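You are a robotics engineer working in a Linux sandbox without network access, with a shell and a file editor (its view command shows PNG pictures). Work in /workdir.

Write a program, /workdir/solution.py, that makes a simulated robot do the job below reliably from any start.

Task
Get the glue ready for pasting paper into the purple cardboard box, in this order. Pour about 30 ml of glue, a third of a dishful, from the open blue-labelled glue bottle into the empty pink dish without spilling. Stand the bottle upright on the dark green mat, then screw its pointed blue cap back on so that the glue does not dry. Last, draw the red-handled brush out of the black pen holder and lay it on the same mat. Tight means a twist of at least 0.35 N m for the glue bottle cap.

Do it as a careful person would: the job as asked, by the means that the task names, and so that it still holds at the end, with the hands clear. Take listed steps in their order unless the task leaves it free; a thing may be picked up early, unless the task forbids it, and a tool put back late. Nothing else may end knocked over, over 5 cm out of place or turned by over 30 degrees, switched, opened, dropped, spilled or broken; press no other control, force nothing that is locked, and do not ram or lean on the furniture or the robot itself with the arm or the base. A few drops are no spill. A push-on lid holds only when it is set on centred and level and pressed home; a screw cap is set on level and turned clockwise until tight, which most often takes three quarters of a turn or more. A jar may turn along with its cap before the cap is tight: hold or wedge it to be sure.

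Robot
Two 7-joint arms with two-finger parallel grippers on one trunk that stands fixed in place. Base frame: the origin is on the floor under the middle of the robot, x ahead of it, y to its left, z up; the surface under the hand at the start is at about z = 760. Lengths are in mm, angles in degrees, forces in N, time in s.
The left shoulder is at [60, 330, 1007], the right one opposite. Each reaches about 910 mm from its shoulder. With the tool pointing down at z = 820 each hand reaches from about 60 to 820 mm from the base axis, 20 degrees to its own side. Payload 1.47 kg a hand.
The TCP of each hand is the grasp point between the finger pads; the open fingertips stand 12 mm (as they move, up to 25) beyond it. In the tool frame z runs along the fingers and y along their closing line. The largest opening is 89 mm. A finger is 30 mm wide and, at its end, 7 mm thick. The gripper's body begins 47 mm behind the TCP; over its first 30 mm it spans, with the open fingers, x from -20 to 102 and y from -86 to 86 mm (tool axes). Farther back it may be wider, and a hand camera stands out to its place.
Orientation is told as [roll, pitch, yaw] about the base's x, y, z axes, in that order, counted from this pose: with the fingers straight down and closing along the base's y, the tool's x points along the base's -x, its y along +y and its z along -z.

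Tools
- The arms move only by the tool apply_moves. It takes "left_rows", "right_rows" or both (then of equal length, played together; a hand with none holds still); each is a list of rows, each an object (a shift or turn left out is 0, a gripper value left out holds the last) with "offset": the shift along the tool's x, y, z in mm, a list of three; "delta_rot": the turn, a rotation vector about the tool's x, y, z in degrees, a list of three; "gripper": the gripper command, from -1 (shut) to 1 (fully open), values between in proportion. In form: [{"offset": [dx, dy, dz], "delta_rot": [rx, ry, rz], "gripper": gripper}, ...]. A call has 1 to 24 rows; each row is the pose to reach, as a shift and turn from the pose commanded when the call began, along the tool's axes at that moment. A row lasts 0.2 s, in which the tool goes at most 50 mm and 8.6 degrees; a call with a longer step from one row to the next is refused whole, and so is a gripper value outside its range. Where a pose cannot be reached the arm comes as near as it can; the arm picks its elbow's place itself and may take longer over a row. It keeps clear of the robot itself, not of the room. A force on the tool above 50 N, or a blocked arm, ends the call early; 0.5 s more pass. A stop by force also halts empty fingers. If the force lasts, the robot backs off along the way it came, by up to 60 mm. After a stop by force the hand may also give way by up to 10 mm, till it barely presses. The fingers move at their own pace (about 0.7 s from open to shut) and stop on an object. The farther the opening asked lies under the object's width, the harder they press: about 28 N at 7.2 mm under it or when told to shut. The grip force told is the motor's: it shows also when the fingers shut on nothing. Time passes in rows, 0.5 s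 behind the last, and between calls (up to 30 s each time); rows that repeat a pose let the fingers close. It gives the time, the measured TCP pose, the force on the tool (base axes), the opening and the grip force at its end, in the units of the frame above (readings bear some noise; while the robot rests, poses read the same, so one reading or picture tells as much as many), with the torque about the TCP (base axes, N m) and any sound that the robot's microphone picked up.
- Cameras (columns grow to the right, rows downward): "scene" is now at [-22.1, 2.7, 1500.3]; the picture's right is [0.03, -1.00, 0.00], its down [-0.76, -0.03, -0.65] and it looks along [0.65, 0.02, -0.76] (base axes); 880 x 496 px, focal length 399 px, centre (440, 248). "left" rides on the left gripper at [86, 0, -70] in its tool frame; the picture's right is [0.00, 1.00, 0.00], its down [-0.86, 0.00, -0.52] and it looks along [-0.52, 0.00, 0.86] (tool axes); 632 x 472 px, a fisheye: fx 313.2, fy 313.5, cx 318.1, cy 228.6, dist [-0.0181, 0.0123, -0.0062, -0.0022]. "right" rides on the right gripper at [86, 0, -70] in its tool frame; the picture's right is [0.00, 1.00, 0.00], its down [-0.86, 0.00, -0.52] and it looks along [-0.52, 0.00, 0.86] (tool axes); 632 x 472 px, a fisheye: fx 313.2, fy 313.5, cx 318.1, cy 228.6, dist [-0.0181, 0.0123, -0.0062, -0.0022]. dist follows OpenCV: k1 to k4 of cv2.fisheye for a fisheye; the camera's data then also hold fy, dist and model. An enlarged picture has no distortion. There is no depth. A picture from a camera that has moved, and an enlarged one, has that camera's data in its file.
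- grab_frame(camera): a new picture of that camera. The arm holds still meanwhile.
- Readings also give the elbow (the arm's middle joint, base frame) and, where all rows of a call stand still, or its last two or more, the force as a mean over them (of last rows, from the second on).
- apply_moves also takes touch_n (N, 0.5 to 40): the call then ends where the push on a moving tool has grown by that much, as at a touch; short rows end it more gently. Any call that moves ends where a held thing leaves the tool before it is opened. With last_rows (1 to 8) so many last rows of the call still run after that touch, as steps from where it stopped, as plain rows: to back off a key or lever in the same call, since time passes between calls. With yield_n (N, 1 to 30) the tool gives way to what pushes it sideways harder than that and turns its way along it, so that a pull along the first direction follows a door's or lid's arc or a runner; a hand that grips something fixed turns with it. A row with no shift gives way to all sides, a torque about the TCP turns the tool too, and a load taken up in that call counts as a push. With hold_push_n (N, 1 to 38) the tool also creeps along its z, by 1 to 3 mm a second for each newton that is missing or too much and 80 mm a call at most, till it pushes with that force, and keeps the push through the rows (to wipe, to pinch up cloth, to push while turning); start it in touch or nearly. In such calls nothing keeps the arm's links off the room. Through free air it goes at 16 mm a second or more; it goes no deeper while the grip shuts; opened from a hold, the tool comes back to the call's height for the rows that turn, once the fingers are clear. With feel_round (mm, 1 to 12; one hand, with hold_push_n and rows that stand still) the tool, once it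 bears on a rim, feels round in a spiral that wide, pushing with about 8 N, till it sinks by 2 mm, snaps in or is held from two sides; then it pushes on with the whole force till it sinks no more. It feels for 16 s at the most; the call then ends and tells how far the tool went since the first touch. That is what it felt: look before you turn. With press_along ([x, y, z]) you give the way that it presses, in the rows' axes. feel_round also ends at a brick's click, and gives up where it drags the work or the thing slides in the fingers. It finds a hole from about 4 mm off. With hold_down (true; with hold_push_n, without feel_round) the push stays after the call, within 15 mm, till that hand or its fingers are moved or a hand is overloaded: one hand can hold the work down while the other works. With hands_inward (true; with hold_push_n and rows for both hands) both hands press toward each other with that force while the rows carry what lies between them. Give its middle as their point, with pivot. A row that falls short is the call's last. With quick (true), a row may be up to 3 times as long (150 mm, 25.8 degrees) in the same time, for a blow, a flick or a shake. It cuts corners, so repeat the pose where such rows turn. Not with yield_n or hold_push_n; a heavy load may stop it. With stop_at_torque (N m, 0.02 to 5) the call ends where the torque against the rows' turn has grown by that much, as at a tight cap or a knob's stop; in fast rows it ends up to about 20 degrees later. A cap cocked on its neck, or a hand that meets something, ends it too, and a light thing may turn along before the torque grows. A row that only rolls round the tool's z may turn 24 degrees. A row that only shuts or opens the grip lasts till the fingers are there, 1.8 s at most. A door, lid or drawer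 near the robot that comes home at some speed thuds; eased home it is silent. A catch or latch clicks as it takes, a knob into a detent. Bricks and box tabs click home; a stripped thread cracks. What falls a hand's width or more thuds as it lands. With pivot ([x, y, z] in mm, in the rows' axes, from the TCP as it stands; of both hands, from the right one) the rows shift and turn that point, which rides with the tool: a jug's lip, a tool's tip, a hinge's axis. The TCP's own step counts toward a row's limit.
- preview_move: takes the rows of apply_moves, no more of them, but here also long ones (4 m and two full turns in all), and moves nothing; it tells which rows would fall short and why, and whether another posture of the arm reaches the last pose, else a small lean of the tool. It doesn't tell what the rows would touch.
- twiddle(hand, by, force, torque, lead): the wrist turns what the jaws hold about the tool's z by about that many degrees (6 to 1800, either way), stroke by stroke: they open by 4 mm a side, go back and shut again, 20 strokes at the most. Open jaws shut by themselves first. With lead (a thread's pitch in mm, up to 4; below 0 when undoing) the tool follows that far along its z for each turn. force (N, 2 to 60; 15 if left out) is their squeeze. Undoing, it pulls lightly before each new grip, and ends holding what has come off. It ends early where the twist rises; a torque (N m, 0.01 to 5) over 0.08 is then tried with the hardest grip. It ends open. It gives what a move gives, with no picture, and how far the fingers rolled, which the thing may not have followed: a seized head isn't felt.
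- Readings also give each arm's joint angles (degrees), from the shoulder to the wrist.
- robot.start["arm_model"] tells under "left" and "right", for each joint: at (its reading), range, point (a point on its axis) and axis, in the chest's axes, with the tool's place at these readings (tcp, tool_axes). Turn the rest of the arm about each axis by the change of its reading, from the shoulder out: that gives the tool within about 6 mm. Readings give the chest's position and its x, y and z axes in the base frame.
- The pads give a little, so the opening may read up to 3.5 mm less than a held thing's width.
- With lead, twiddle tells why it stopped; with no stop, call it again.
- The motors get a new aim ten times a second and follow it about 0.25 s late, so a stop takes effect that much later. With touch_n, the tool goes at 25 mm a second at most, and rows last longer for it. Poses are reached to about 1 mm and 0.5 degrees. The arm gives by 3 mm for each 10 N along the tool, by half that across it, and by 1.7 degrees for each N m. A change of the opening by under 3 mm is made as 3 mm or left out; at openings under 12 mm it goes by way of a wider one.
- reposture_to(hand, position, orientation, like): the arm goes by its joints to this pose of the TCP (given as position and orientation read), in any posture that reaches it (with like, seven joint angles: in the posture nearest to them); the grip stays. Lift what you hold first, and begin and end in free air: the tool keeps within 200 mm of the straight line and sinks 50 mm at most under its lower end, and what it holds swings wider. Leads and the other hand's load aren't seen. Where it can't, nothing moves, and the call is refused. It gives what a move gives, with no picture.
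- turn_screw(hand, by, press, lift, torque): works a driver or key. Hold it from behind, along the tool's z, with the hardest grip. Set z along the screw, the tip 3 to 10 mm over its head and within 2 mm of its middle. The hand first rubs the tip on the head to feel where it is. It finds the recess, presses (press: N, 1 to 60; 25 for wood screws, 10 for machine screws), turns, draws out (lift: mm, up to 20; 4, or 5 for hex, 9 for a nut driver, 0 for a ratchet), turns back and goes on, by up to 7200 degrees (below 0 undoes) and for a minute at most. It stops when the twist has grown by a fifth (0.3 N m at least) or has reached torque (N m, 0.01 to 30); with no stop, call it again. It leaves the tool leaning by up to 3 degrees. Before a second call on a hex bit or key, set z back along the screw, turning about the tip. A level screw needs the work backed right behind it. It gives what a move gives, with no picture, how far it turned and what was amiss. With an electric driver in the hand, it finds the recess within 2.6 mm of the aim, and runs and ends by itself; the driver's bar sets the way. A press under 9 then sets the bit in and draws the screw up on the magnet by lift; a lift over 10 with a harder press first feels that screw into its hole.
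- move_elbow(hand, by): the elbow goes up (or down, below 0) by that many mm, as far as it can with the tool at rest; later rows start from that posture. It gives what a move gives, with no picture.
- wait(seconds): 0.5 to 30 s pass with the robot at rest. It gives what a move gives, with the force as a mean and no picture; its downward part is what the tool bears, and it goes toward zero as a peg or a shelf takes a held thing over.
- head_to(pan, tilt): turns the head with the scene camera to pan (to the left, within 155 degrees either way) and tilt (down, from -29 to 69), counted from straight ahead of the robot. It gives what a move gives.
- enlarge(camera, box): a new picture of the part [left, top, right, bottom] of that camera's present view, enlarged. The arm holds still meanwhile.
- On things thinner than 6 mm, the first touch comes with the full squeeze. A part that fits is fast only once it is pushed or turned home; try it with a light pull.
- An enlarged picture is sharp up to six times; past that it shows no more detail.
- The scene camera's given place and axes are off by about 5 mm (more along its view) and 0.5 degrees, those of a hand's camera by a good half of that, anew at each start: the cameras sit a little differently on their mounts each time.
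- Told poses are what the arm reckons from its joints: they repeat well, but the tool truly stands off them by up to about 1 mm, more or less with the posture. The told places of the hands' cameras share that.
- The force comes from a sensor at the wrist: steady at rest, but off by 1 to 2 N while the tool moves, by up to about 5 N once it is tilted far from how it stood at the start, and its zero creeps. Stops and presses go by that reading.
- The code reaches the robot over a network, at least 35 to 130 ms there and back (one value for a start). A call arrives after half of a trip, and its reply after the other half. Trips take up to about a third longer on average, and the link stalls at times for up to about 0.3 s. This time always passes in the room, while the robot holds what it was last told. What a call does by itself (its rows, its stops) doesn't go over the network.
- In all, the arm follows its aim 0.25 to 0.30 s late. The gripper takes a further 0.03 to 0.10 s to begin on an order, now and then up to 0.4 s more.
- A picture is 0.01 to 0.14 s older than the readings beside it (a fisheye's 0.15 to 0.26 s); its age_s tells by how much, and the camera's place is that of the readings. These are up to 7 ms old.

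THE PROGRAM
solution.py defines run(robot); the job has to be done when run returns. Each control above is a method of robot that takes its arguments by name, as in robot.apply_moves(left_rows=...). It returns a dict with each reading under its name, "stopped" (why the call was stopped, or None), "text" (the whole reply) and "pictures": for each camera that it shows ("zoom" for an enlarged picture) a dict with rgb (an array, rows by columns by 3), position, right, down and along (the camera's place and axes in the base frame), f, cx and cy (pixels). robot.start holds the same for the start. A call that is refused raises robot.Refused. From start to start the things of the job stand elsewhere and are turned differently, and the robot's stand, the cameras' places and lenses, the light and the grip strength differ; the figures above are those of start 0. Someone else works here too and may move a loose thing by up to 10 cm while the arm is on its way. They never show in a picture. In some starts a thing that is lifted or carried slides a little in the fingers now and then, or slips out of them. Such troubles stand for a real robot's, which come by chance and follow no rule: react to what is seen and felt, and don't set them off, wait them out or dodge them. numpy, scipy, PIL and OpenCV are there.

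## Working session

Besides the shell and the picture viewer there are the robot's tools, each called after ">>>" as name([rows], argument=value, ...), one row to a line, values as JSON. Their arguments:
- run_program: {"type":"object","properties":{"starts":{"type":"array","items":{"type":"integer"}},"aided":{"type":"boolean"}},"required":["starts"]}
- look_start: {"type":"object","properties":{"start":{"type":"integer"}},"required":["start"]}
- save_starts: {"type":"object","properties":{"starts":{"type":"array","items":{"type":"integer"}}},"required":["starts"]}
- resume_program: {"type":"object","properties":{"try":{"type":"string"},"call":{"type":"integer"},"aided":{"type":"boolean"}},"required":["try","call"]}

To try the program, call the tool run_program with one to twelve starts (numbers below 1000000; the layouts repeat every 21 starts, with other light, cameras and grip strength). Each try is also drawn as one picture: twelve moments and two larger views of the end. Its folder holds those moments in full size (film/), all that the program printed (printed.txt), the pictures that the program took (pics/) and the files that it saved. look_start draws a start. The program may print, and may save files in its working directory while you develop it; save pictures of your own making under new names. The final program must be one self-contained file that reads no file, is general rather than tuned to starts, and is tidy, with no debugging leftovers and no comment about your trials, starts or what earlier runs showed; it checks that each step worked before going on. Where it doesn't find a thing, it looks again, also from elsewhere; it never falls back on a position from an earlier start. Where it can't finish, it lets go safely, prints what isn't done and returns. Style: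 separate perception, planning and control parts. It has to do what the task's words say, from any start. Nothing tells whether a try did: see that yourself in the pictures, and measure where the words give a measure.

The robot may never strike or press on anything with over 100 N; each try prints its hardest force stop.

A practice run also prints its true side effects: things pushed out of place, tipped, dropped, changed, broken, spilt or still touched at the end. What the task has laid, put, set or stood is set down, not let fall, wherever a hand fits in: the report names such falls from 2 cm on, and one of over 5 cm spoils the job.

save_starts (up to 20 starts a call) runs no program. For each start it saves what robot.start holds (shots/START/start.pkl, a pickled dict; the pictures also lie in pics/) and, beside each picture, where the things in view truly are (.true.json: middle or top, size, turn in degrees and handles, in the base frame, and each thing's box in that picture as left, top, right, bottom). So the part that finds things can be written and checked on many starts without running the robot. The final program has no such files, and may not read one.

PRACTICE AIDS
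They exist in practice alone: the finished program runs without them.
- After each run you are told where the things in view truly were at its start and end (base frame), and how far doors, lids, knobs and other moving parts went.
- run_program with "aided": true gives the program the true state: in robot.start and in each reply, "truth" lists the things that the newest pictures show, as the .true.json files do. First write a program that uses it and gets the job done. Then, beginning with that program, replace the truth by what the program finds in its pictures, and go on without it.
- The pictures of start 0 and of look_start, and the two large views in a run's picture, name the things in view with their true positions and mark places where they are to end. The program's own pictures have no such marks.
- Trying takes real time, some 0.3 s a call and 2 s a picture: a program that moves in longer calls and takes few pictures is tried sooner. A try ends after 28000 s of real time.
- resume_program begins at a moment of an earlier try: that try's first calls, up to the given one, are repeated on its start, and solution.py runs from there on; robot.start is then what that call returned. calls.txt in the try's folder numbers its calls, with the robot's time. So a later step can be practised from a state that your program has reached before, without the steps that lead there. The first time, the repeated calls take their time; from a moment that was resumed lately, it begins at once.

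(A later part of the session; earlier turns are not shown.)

```bash
cd /workdir; wc -l parts/*.py; ls runs | tail -20
```

```text
  123 parts/1_head.py
  399 parts/2_perception.py
  578 parts/3_planning.py
  637 parts/4_control.py
 1737 total
025_start58
025_start59
025_start60
025_start61
025_start62
025_start63
025_start64
025_start65
026_start100
026_start101
026_start102
026_start103
026_start104
026_start105
026_start106
026_start54
026_start55
026_start58
026_start63
026_start65
```

```bash
cd /workdir; cat parts/1_head.py; cat parts/2_perception.py
```

```text
"""Pour glue into the dish, stand and cap the bottle on the mat, and lay the brush beside it.

Lengths are in mm, angles in degrees, and poses are 4 x 4 matrices in the robot's base frame.
The file has four parts: geometry, perception, planning and control.
"""
import itertools
from collections import namedtuple
from contextlib import closing

import cv2
import numpy as np
from scipy.spatial.transform import Rotation

TABLE = 760.0
MAT_TOP = 765.0
MAT_DEPTH = 300.0
MAT_WIDTH = 440.0
BOTTLE_HEIGHT = 148.0
BOTTLE_RADIUS = 26.0
NECK_RADIUS = 11.0
CAP_HEIGHT = 42.0
CAP_RADIUS = 14.0
SKIRT_MIDDLE = 8.0      # of the cap's ribbed part, from its foot
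DISH_HEIGHT = 35.0
DISH_RADIUS = 40.0
BRUSH_LENGTH = 198.0


class Trouble(Exception):
    """A step did not work out; the message says how."""


# ======================================================================== geometry

X, Y, Z = np.eye(3)
TOOL_DOWN = np.diag([-1.0, 1.0, -1.0, 1.0])


def unit(vector):
    vector = np.asarray(vector, float)
    return vector / np.linalg.norm(vector, axis=-1, keepdims=True)


def shift(offset):
    pose = np.eye(4)
    pose[:3, 3] = offset
    return pose


def turn(axis, degrees):
    pose = np.eye(4)
    pose[:3, :3] = Rotation.from_rotvec(unit(axis) * degrees, degrees=True).as_matrix()
    return pose


def turn_about(point, axis, degrees):
    return shift(point) @ turn(axis, degrees) @ shift(-np.asarray(point))


def frame_along(origin, axis):
    """A pose at origin whose z is axis, reached from the upright by the shortest turn."""
    hinge = np.cross(Z, axis)
    if np.linalg.norm(hinge) < 1e-9:
        hinge = X
    return shift(origin) @ turn(hinge, angle_between(Z, axis))


def place(pose, points):
    """Points given in a pose's own frame, told in the outer frame."""
    return np.asarray(points) @ pose[:3, :3].T + pose[:3, 3]


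def angle_between(a, b):
    return float(np.degrees(np.arccos(np.clip(unit(a) @ unit(b), -1, 1))))


def azimuth(vector):
    return float(np.degrees(np.arctan2(vector[1], vector[0])))


def apart(a, b):
    """Distance of two points as seen from above."""
    return float(np.hypot(a[0] - b[0], a[1] - b[1]))


def pose_from_reading(position, orientation):
    pose = shift(position)
    pose[:3, :3] = Rotation.from_euler('xyz', orientation, degrees=True).as_matrix()
    return pose @ TOOL_DOWN


def orientation_reading(pose):
    return Rotation.from_matrix((pose @ TOOL_DOWN)[:3, :3]).as_euler('xyz', degrees=True).tolist()


def turn_between(start, end):
    """The rotation vector, in the outer frame, that turns start into end."""
    change = end[..., :3, :3] @ np.swapaxes(start[..., :3, :3], -1, -2)
    return Rotation.from_matrix(change).as_rotvec(degrees=True)


def blend(start, end, part):
    """The pose (or poses) a part of the way from start to end, going straight and turning evenly."""
    pose = start + part * (end - start)
    spin = Rotation.from_rotvec(part * turn_between(start, end), degrees=True)
    pose[..., :3, :3] = spin.as_matrix() @ start[..., :3, :3]
    return pose


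def steps_between(start, end, step, step_angle):
    length = np.linalg.norm(end[..., :3, 3] - start[..., :3, 3], axis=-1).max()
    angle = np.linalg.norm(turn_between(start, end), axis=-1).max()
    return max(1, int(np.ceil(max(length / step, angle / step_angle))))


def subdivide(start, corners, step, step_angle):
    """The way from start through corners, in steps no longer than step and step_angle."""
    poses = []
    for corner in corners:
        count = steps_between(start, corner, step, step_angle)
        poses += [blend(start, corner, i / count) for i in range(1, count + 1)]
        start = corner
    return poses


# ====================================================================== perception

# Colours as ranges of log(red / green) and log(blue / green), after white balance.
COLOURS = {
    'blue': ((-2.0, 0.02), (0.36, 3.0)),
    'pink': ((0.13, 0.60), (-0.10, 0.22)),
    'red': ((0.55, 3.0), (-0.60, 0.40)),
    'green': ((-4.0, -0.42), (-0.50, 0.0)),
    'purple': ((0.08, 0.45), (0.30, 1.0)),
    'teal': ((-1.2, -0.22), (0.02, 0.24)),
}

# Round things as stacked cones (height, radius, height, radius, part). Parts above 0 bear
# the thing's colour, part 0 may or may not, and part -1 does not.
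Shape = namedtuple('Shape', 'name colour cones middle size least_score')
BOTTLE = Shape('glue bottle', 'blue', (
    (0, 25, 11, 26, -1), (12, 26, 87, 26, 1), (88, 26, 99, 25.5, -1), (99, 25.5, 126, 11.5, -1),
    (128, 14, 131, 14, 2), (131, 10.5, 148, 10.5, 0)), 50, 52, 0.35)
CAP = Shape('cap', 'blue', (
    (0, 13.9, 15.8, 13.8, 1), (17, 5.5, 41.8, 1.8, 2)), 14, 28, 0.72)
DISH = Shape('dish', 'pink', (
    (0, 30, 33, 39, -1), (34, 40, 35, 40, 1), (35.1, 34, 35.2, 34, 0)), 35, 80, 0.45)
RING = Shape('neck ring', 'blue', (
    (128.7, 13.7, 130.3, 13.7, 1), (130.4, 11.5, 130.5, 11.5, 0)), 130, 28, 0.35)
CAP_ON = Shape('cap on the bottle', 'blue', (
    (128, 14, 135, 14, 0), (136, 13.9, 151.8, 13.8, 1), (153, 5.5, 177.8, 1.8, 2)), 150, 28, 0.7)
BYSTANDER = Shape('small bottle', 'teal', (
    (6, 23, 34, 23, 1), (36, 23, 80, 23, -1), (80, 23, 110, 15, -1)), 20, 46, 0.1)

# The same things as a hand's camera sees them between its fingers; the neck hides half of its ring.
HELD_RING = RING._replace(cones=((128, 14, 131, 14, 1), (131, 11, 148, 11, 0)), least_score=0.75)
HELD_CAP = CAP._replace(least_score=0.5)
HELD_CAP_ON = CAP_ON._replace(least_score=0.5)

CIRCLE = np.array([[np.cos(a), np.sin(a), 0] for a in np.linspace(0, 2 * np.pi, 24, endpoint=False)])
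Sighting = namedtuple('Sighting', 'pose score')


def likeliest(sightings):
    return max(sightings, key=lambda sighting: sighting.score)


def colour_gains(picture):
    """Channel gains that make a picture of the mostly grey room neutral."""
    rgb = picture['rgb'][::4, ::4].reshape(-1, 3).astype(float) + 1
    bright = rgb[rgb.sum(1) > np.median(rgb.sum(1))]
    return 1 / np.median(bright / bright.mean(1, keepdims=True), axis=0)


class View:
    """One picture with the camera that took it."""

    def __init__(self, picture, gains, offset=np.zeros(3)):
        self.offset = offset
        self.axes = np.array([picture['right'], picture['down'], picture['along']], float)
        self.origin = picture['position'] + offset @ self.axes
        self.focal = np.array([picture['f'], picture.get('fy', picture['f'])], float)
        self.centre = np.array([picture['cx'], picture['cy']], float)
        self.fisheye = picture['dist'] if picture.get('model') == 'fisheye' else None
        self.rgb = cv2.GaussianBlur(picture['rgb'].astype(np.float32), (0, 0), 0.7) * np.float32(gains)
        self.size = np.array(self.rgb.shape[1::-1])
        logs = np.log(self.rgb + 4)
        self.redness = logs[..., 0] - logs[..., 1]
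        self.blueness = logs[..., 2] - logs[..., 1]
        self._paints = {}

    def paint(self, colour):
        """How much each pixel has the colour, from 0 to 1."""
        if colour not in self._paints:
            inside = [np.minimum(value - low, high - value)
                      for value, (low, high) in zip((self.redness, self.blueness), COLOURS[colour])]
            lit = np.clip((self.rgb.max(2) - 18) / 10, 0, 1)
            self._paints[colour] = np.clip(0.5 + np.minimum(*inside) / 0.1, 0, 1) * lit
        return self._paints[colour]

    def _bent(self, angle):
        return angle * (1 + sum(k * angle ** (2 * i + 2) for i, k in enumerate(self.fisheye)))

    def project(self, points):
        local = (np.asarray(points, float) - self.origin) @ self.axes.T
        if self.fisheye is None:
            flat = local[..., :2] / np.maximum(local[..., 2:], 1.0)
        else:
            radius = np.linalg.norm(local[..., :2], axis=-1, keepdims=True) + 1e-9
            angle = np.minimum(np.arctan2(radius, local[..., 2:]), 1.4)
            flat = local[..., :2] / radius * self._bent(angle)
        return flat * self.focal + self.centre - 0.5

    def rays(self, pixels):
        flat = (np.asarray(pixels, float) + 0.5 - self.centre) / self.focal
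        if self.fisheye is not None:
            radius = np.linalg.norm(flat, axis=-1, keepdims=True) + 1e-9
            angle = radius
            for _ in range(6):
                angle = angle * radius / self._bent(angle)
            flat = flat / radius * np.tan(np.minimum(angle, 1.5))
        return unit(np.concatenate([flat, np.ones_like(flat[..., :1])], axis=-1) @ self.axes)

    def at_height(self, pixels, height):
        """Where the pixels' rays come down to a height."""
        rays = self.rays(pixels)
        reach = (height - self.origin[2]) / np.minimum(rays[..., 2:], -1e-3)
        return self.origin + reach * rays

    def scale(self, point):
        """Pixels per mm at a point."""
        return self.focal[0] / np.linalg.norm(np.asarray(point) - self.origin)

    def shows(self, point, margin=0):
        pixel = self.project(point)
        return bool(np.all(pixel >= margin) and np.all(pixel < self.size - margin))

    def box_round(self, point, radius):
        """A square round a point, inside the picture, for an enlargement."""
        half = min(radius * self.scale(point), self.size[1] / 2 - 1)
        middle = np.clip(self.project(point), half, self.size - half - 1)
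        return [*(middle - half).tolist(), *(middle + half).tolist()]

    def patches(self, colour, least=6):
        """The pixels of each connected patch of a colour, largest first."""
        mask = cv2.morphologyEx(np.uint8(self.paint(colour) > 0.5), cv2.MORPH_CLOSE, np.ones((3, 3)))
        _, labels, stats, _ = cv2.connectedComponentsWithStats(mask)
        areas = stats[1:, cv2.CC_STAT_AREA]
        return [np.argwhere(labels == i + 1)[:, ::-1] for i in np.argsort(-areas)[:25] if areas[i] >= least]


def likeness(view, shape, pose):
    """How well the shape, drawn at a pose, covers its colour and no more: 1 at best."""
    cones = np.array(shape.cones, float)
    ends = cones[:, :4].reshape(-1, 2, 2, 1, 1)
    outlines = view.project(place(pose, ends[:, :, 0] * Z + ends[:, :, 1] * CIRCLE)).reshape(len(cones), -1, 2)
    border = max(2.5, 5 * view.scale(pose[:3, 3]))
    low = np.clip(outlines.min((0, 1)) - border, 0, view.size).astype(int)
    high = np.clip(outlines.max((0, 1)) + border + 2, 0, view.size).astype(int)
    if np.any(high - low < 3):
        return -1.0
    fine = max(1, int(160 / max(high - low)))
    paint = view.paint(shape.colour)[low[1]:high[1], low[0]:high[0]]
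    paint = cv2.resize(paint, None, fx=fine, fy=fine)
    hulls = [cv2.convexHull(np.int32(((outline - low + 0.5) * fine - 0.5) * 16)) for outline in outlines]
    canvas = np.zeros(paint.shape, np.int8)
    cv2.polylines(canvas, hulls, True, -1, int(2 * border * fine), shift=4)
    eye = (view.origin - pose[:3, 3]) @ pose[:3, 2]
    for i in np.argsort(-np.abs(cones[:, [0, 2]].mean(1) - eye)):
        cv2.fillConvexPoly(canvas, hulls[i], int(cones[i, 4]), shift=4)

    def share(part):
        pixels = paint[canvas == part]
        return float(pixels.mean()) if pixels.size > 5 else 0.0

    return np.mean([share(part) for part in set(cones[:, 4]) if part > 0]) - 1.5 * share(-1)


def refine(score, best, step, finest):
    """The parameters near best at which score is highest, by a pattern search, and that score."""
    top, axes = score(best), np.eye(len(best))
    moves = [s * e for e in axes for s in (1, -1)]
    moves += [s * a + t * b for a, b in itertools.combinations(axes, 2) for s in (1, -1) for t in (1, -1)]
    for _ in range(60):
        values = [score(best + step * move) for move in moves]
        if max(values) > top + 1e-4:
            best, top = best + step * moves[int(np.argmax(values))], max(values)
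        elif step > finest:
            step /= 2
        else:
            break
    return best, top


def climb(score, spans, step, finest, starts=1):
    """Like refine, but from the best nodes of a grid that spans so many steps round zero."""
    grid = np.array(list(itertools.product(*(range(-span, span + 1) for span in spans))))
    nodes = sorted(grid, key=lambda node: 1e-3 * np.abs(node).sum() - score(step * node))
    return max((refine(score, step * node, step, finest) for node in nodes[:starts]), key=lambda fit: fit[1])


def fit_standing(view, shape, foot, step=4.0, span=0):
    """The best fit of an upright thing near foot, at foot's height."""
    def posed(offset):
        return shift(foot + np.append(offset, 0))

    offset, score = climb(lambda offset: likeness(view, shape, posed(offset)), (span, span), step,
                          max(0.15, 0.3 / view.scale(foot)))
    return Sighting(posed(offset), score)


def fallen_cap(point, heading, tilt):
    """The pose of a cap that lies with its skirt on a point and its nozzle toward a heading."""
    height = CAP_RADIUS * np.sin(np.radians(tilt)) - SKIRT_MIDDLE * np.cos(np.radians(tilt))
    return shift(point + height * Z) @ turn(Z, heading) @ turn(Y, tilt) @ shift(-SKIRT_MIDDLE * Z)


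def fit_fallen_cap(view, point):
    """The best fit near a point of a cap that lies on its skirt, or on its skirt and its tip."""
    def fit(heading, tilt):
        def posed(change):
            return fallen_cap(point + np.append(change[:2], 0), heading + 3 * change[2], tilt)

        change, score = refine(lambda change: likeness(view, CAP, posed(change)), np.zeros(3), 4.0, 0.5)
        return Sighting(posed(change), score)

    return likeliest(fit(heading, tilt) for heading in range(0, 360, 30) for tilt in (90, 115))


def fit_resting(view, shape, foot):
    """The best fit of a thing on the table: upright or, if it is the cap, perhaps on its side."""
    upright = fit_standing(view, shape, foot)
    if shape is not CAP or upright.score > 0.88:
        return upright
    return likeliest([upright, fit_fallen_cap(view, upright.pose[:3, 3])])


def fit_held(view, shape, tool, hold):
    """The best fit, in the tool's frame, of a thing that may have slid or swung between the pads."""
    def moved(change):
        return shift(0.4 * change[0] * Y) @ turn(Y, 0.5 * change[1]) @ hold @ shift(change[2] * Z)

    change, score = climb(lambda change: likeness(view, shape, tool @ moved(change)), (2, 7, 3), 4.0, 0.3, starts=3)
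    return Sighting(moved(change), score)


def calibration(views, points):
    """The true place of a point of known height that views put at points, and their camera's offset.

    The offset is how far the camera sits from its told place, along its own axes.
    """
    rows, levels = [0.25 * np.eye(5)[2:]], [np.zeros(3)]
    for view, point in zip(views, points):
        ray = unit(point - view.origin)
        across = np.eye(3) - np.outer(ray, ray)
        rows.append(np.hstack([across[:, :2], -across @ view.axes.T]))
        levels.append(across @ (view.origin - view.offset @ view.axes - point[2] * Z))
    answer = np.linalg.lstsq(np.vstack(rows), np.concatenate(levels), rcond=None)[0]
    return np.append(answer[:2], points[0][2]), answer[2:]


def within_reach(point):
    return 170 < point[0] < 960 and abs(point[1]) < 560


def candidates(view, shape):
    """Sightings of what might be the thing standing on the table, the likeliest first."""
    sightings = []
    for patch in view.patches(shape.colour):
        seed = view.at_height(patch.mean(0), TABLE + shape.middle)
        area = len(patch) / view.scale(seed) ** 2 / shape.size ** 2
        if within_reach(seed) and 0.08 < area < 8:
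            sightings.append(fit_standing(view, shape, np.append(seed[:2], TABLE), shape.size / 12, 4))
    return sorted(sightings, key=lambda sighting: -sighting.score)


def flat_points(view, colour, height):
    """The largest patch of a colour within reach, laid out at a height; it may be empty."""
    for patch in view.patches(colour, least=200):
        points = view.at_height(patch, height)
        if within_reach(points[np.argmin(points[:, 0])]):
            return points
    return np.zeros((0, 3))


def find_mat(view):
    """The pose of the mat's near right corner, with x pointing away from the robot, or None."""
    points = flat_points(view, 'green', MAT_TOP)
    if len(points) == 0:
        return None
    front = points[points[:, 0] < points[:, 0].min() + 220]
    _, sides, heading = cv2.minAreaRect(np.float32(front[:, :2]))
    if min(sides) < 150:
        return None
    mat = turn(Z, (heading + 45) % 90 - 45)
    low = np.percentile(place(mat.T, front), 0.3, axis=0)
    return mat @ shift([low[0], low[1], MAT_TOP])


def find_mat_corner(view, mat):
    """The mat's corner in the frame of its supposed pose; an edge that does not show counts as in place."""
    pixels = np.argwhere(view.paint('green') > 0.5)[:, ::-1]
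    points = place(np.linalg.inv(mat), view.at_height(pixels, MAT_TOP))
    corner = np.zeros(3)
    for across, along in ((0, 1), (1, 0)):
        strip = points[(np.abs(points[:, across]) < 50) & (np.abs(points[:, along] - 150) < 130), across]
        if len(strip) > 300 and abs(np.percentile(strip, 1)) < 30:
            corner[across] = np.percentile(strip, 1)
    return corner


def find_bystanders(view, mat):
    """The feet of small bottles that stand before or beside the mat."""
    feet = [pose[:3, 3] for pose, score in candidates(view, BYSTANDER) if score > BYSTANDER.least_score]
    return [foot for foot in feet if foot[0] < mat[0, 3] - 25 or foot[1] < mat[1, 3]]


def find_box_front(view):
    """The two ends of the foot of the purple box's near face, or None."""
    points = flat_points(view, 'purple', MAT_TOP)
    if len(points) == 0:
        return None
    foot = points[points[:, 0] < points[:, 0].min() + 30]
    return np.array([[foot[:, 0].min(), y] for y in (foot[:, 1].min(), foot[:, 1].max())])


Stroke = namedtuple('Stroke', 'origin normal ends pixels')
Rod = namedtuple('Rod', 'end direction length')


def red_strokes(view):
    """Thin straight red patches, the longest first: each as its plane of sight and its end rays."""
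    strokes = []
    for patch in view.patches('red', least=40):
        rays = view.rays(patch)
        _, spread, (_, along, normal) = np.linalg.svd(rays, full_matrices=False)
        if spread[1] > 4.5 * spread[2]:
            ends = rays[np.argsort(rays @ along)[[0, -1]]]
            strokes.append(Stroke(view.origin, normal, unit(ends - np.outer(ends @ normal, normal)), patch))
    return sorted(strokes, key=lambda stroke: stroke.ends[0] @ stroke.ends[1])


def stroke_near(view, rod):
    """The longest stroke that runs about where a rod is expected, or None."""
    middle = rod.end + rod.length / 2 * rod.direction
    for stroke in red_strokes(view):
        if (angle_between(stroke.ends.sum(0), middle - view.origin) < 20
                and abs(stroke.normal @ rod.direction) < 0.5):
            return stroke
    return None


def rod_between(first, last):
    return Rod(first, unit(last - first), np.linalg.norm(last - first))


def lies_flat(rod):
    return abs(rod.direction[2]) < 0.5


def rod_in_holder(view, stroke):
    """The red handle from one view, supposing that the brush stands in the pen holder."""
    upper, lower = view.project(view.origin + 100 * stroke.ends[np.argsort(-stroke.ends[:, 2])])
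    return rod_between(view.at_height(upper, TABLE + 177), view.at_height(lower, TABLE + 72))


def rod_lying(view, stroke):
    """The red handle from one view, supposing that the brush lies; it is thickest near the bristles."""
    points = view.at_height(stroke.pixels, MAT_TOP + 3)
    bulk = np.average(points, axis=0, weights=np.linalg.norm(points - view.origin, axis=1) ** 3)
    ends = view.at_height(view.project(view.origin + 100 * stroke.ends), MAT_TOP + 3)
    return rod_between(*sorted(ends, key=lambda end: -apart(end, bulk)))


def find_brush(view, mat):
    """The red handle, standing in the holder beside the mat or lying somewhere, or None."""
    for stroke in red_strokes(view):
        standing, lying = rod_in_holder(view, stroke), rod_lying(view, stroke)
        x, y, _ = place(np.linalg.inv(mat), standing.end)
        if 40 < x < 340 and -380 < y < -60 and 90 < standing.length < 145:
            return standing
        if within_reach(lying.end) and 95 < lying.length < 160:
            return lying
    return None


def rod_from_strokes(strokes, guess):
    """The red handle in space from its strokes in several views, pointing about as guess does."""
    normals = np.array([stroke.normal for stroke in strokes])
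    direction = np.linalg.svd(normals)[2][-1]
    direction *= np.sign(direction @ guess.direction)
    levels = [stroke.normal @ stroke.origin for stroke in strokes]
    point = np.linalg.lstsq(np.vstack([normals, direction]), levels + [0], rcond=None)[0]
    spans = [sorted(np.linalg.lstsq(np.column_stack([direction, -ray]), stroke.origin - point, rcond=None)[0][0]
                    for ray in stroke.ends) for stroke in strokes]
    first, last = np.median(spans, axis=0)
    return Rod(point + first * direction, direction, last - first)


def glue_share(view, dish):
    """The share of the dish's mouth that glue covers, seen from above."""
    reach = np.arange(-50, 50.1, 0.25)
    grid = dish + np.dstack([*np.meshgrid(reach, reach), np.full((len(reach),) * 2, DISH_HEIGHT)])
    pixels = np.float32(view.project(grid))
    redness = cv2.GaussianBlur(cv2.remap(view.redness, pixels, None, cv2.INTER_LINEAR), (0, 0), 2)
    outlines, _ = cv2.findContours(np.uint8(redness > 0.18), cv2.RETR_EXTERNAL, cv2.CHAIN_APPROX_SIMPLE)
    if not outlines:
        return None
    mouth = np.zeros(redness.shape, np.uint8)
    cv2.fillConvexPoly(mouth, cv2.convexHull(max(outlines, key=cv2.contourArea)), 1)
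    if not 0.75 < mouth.sum() / 16 / (np.pi * DISH_RADIUS ** 2) < 1.15:
        return None
    inner = cv2.erode(mouth, np.ones((13, 13))) > 0
    return float(np.sum(redness[inner] < 0.15) / mouth.sum())


def glue_in_dish(view, dish):
    """The glue in the dish in ml: it first spreads over the floor, then rises up the sloping wall."""
    share = glue_share(view, dish)
    if share is None:
        raise Trouble('cannot see into the dish')
    return float(np.interp(share, (0.01, 0.23, 0.47, 0.515, 0.553, 0.585, 0.7), (0, 5, 13, 20, 29, 37, 70)))
```

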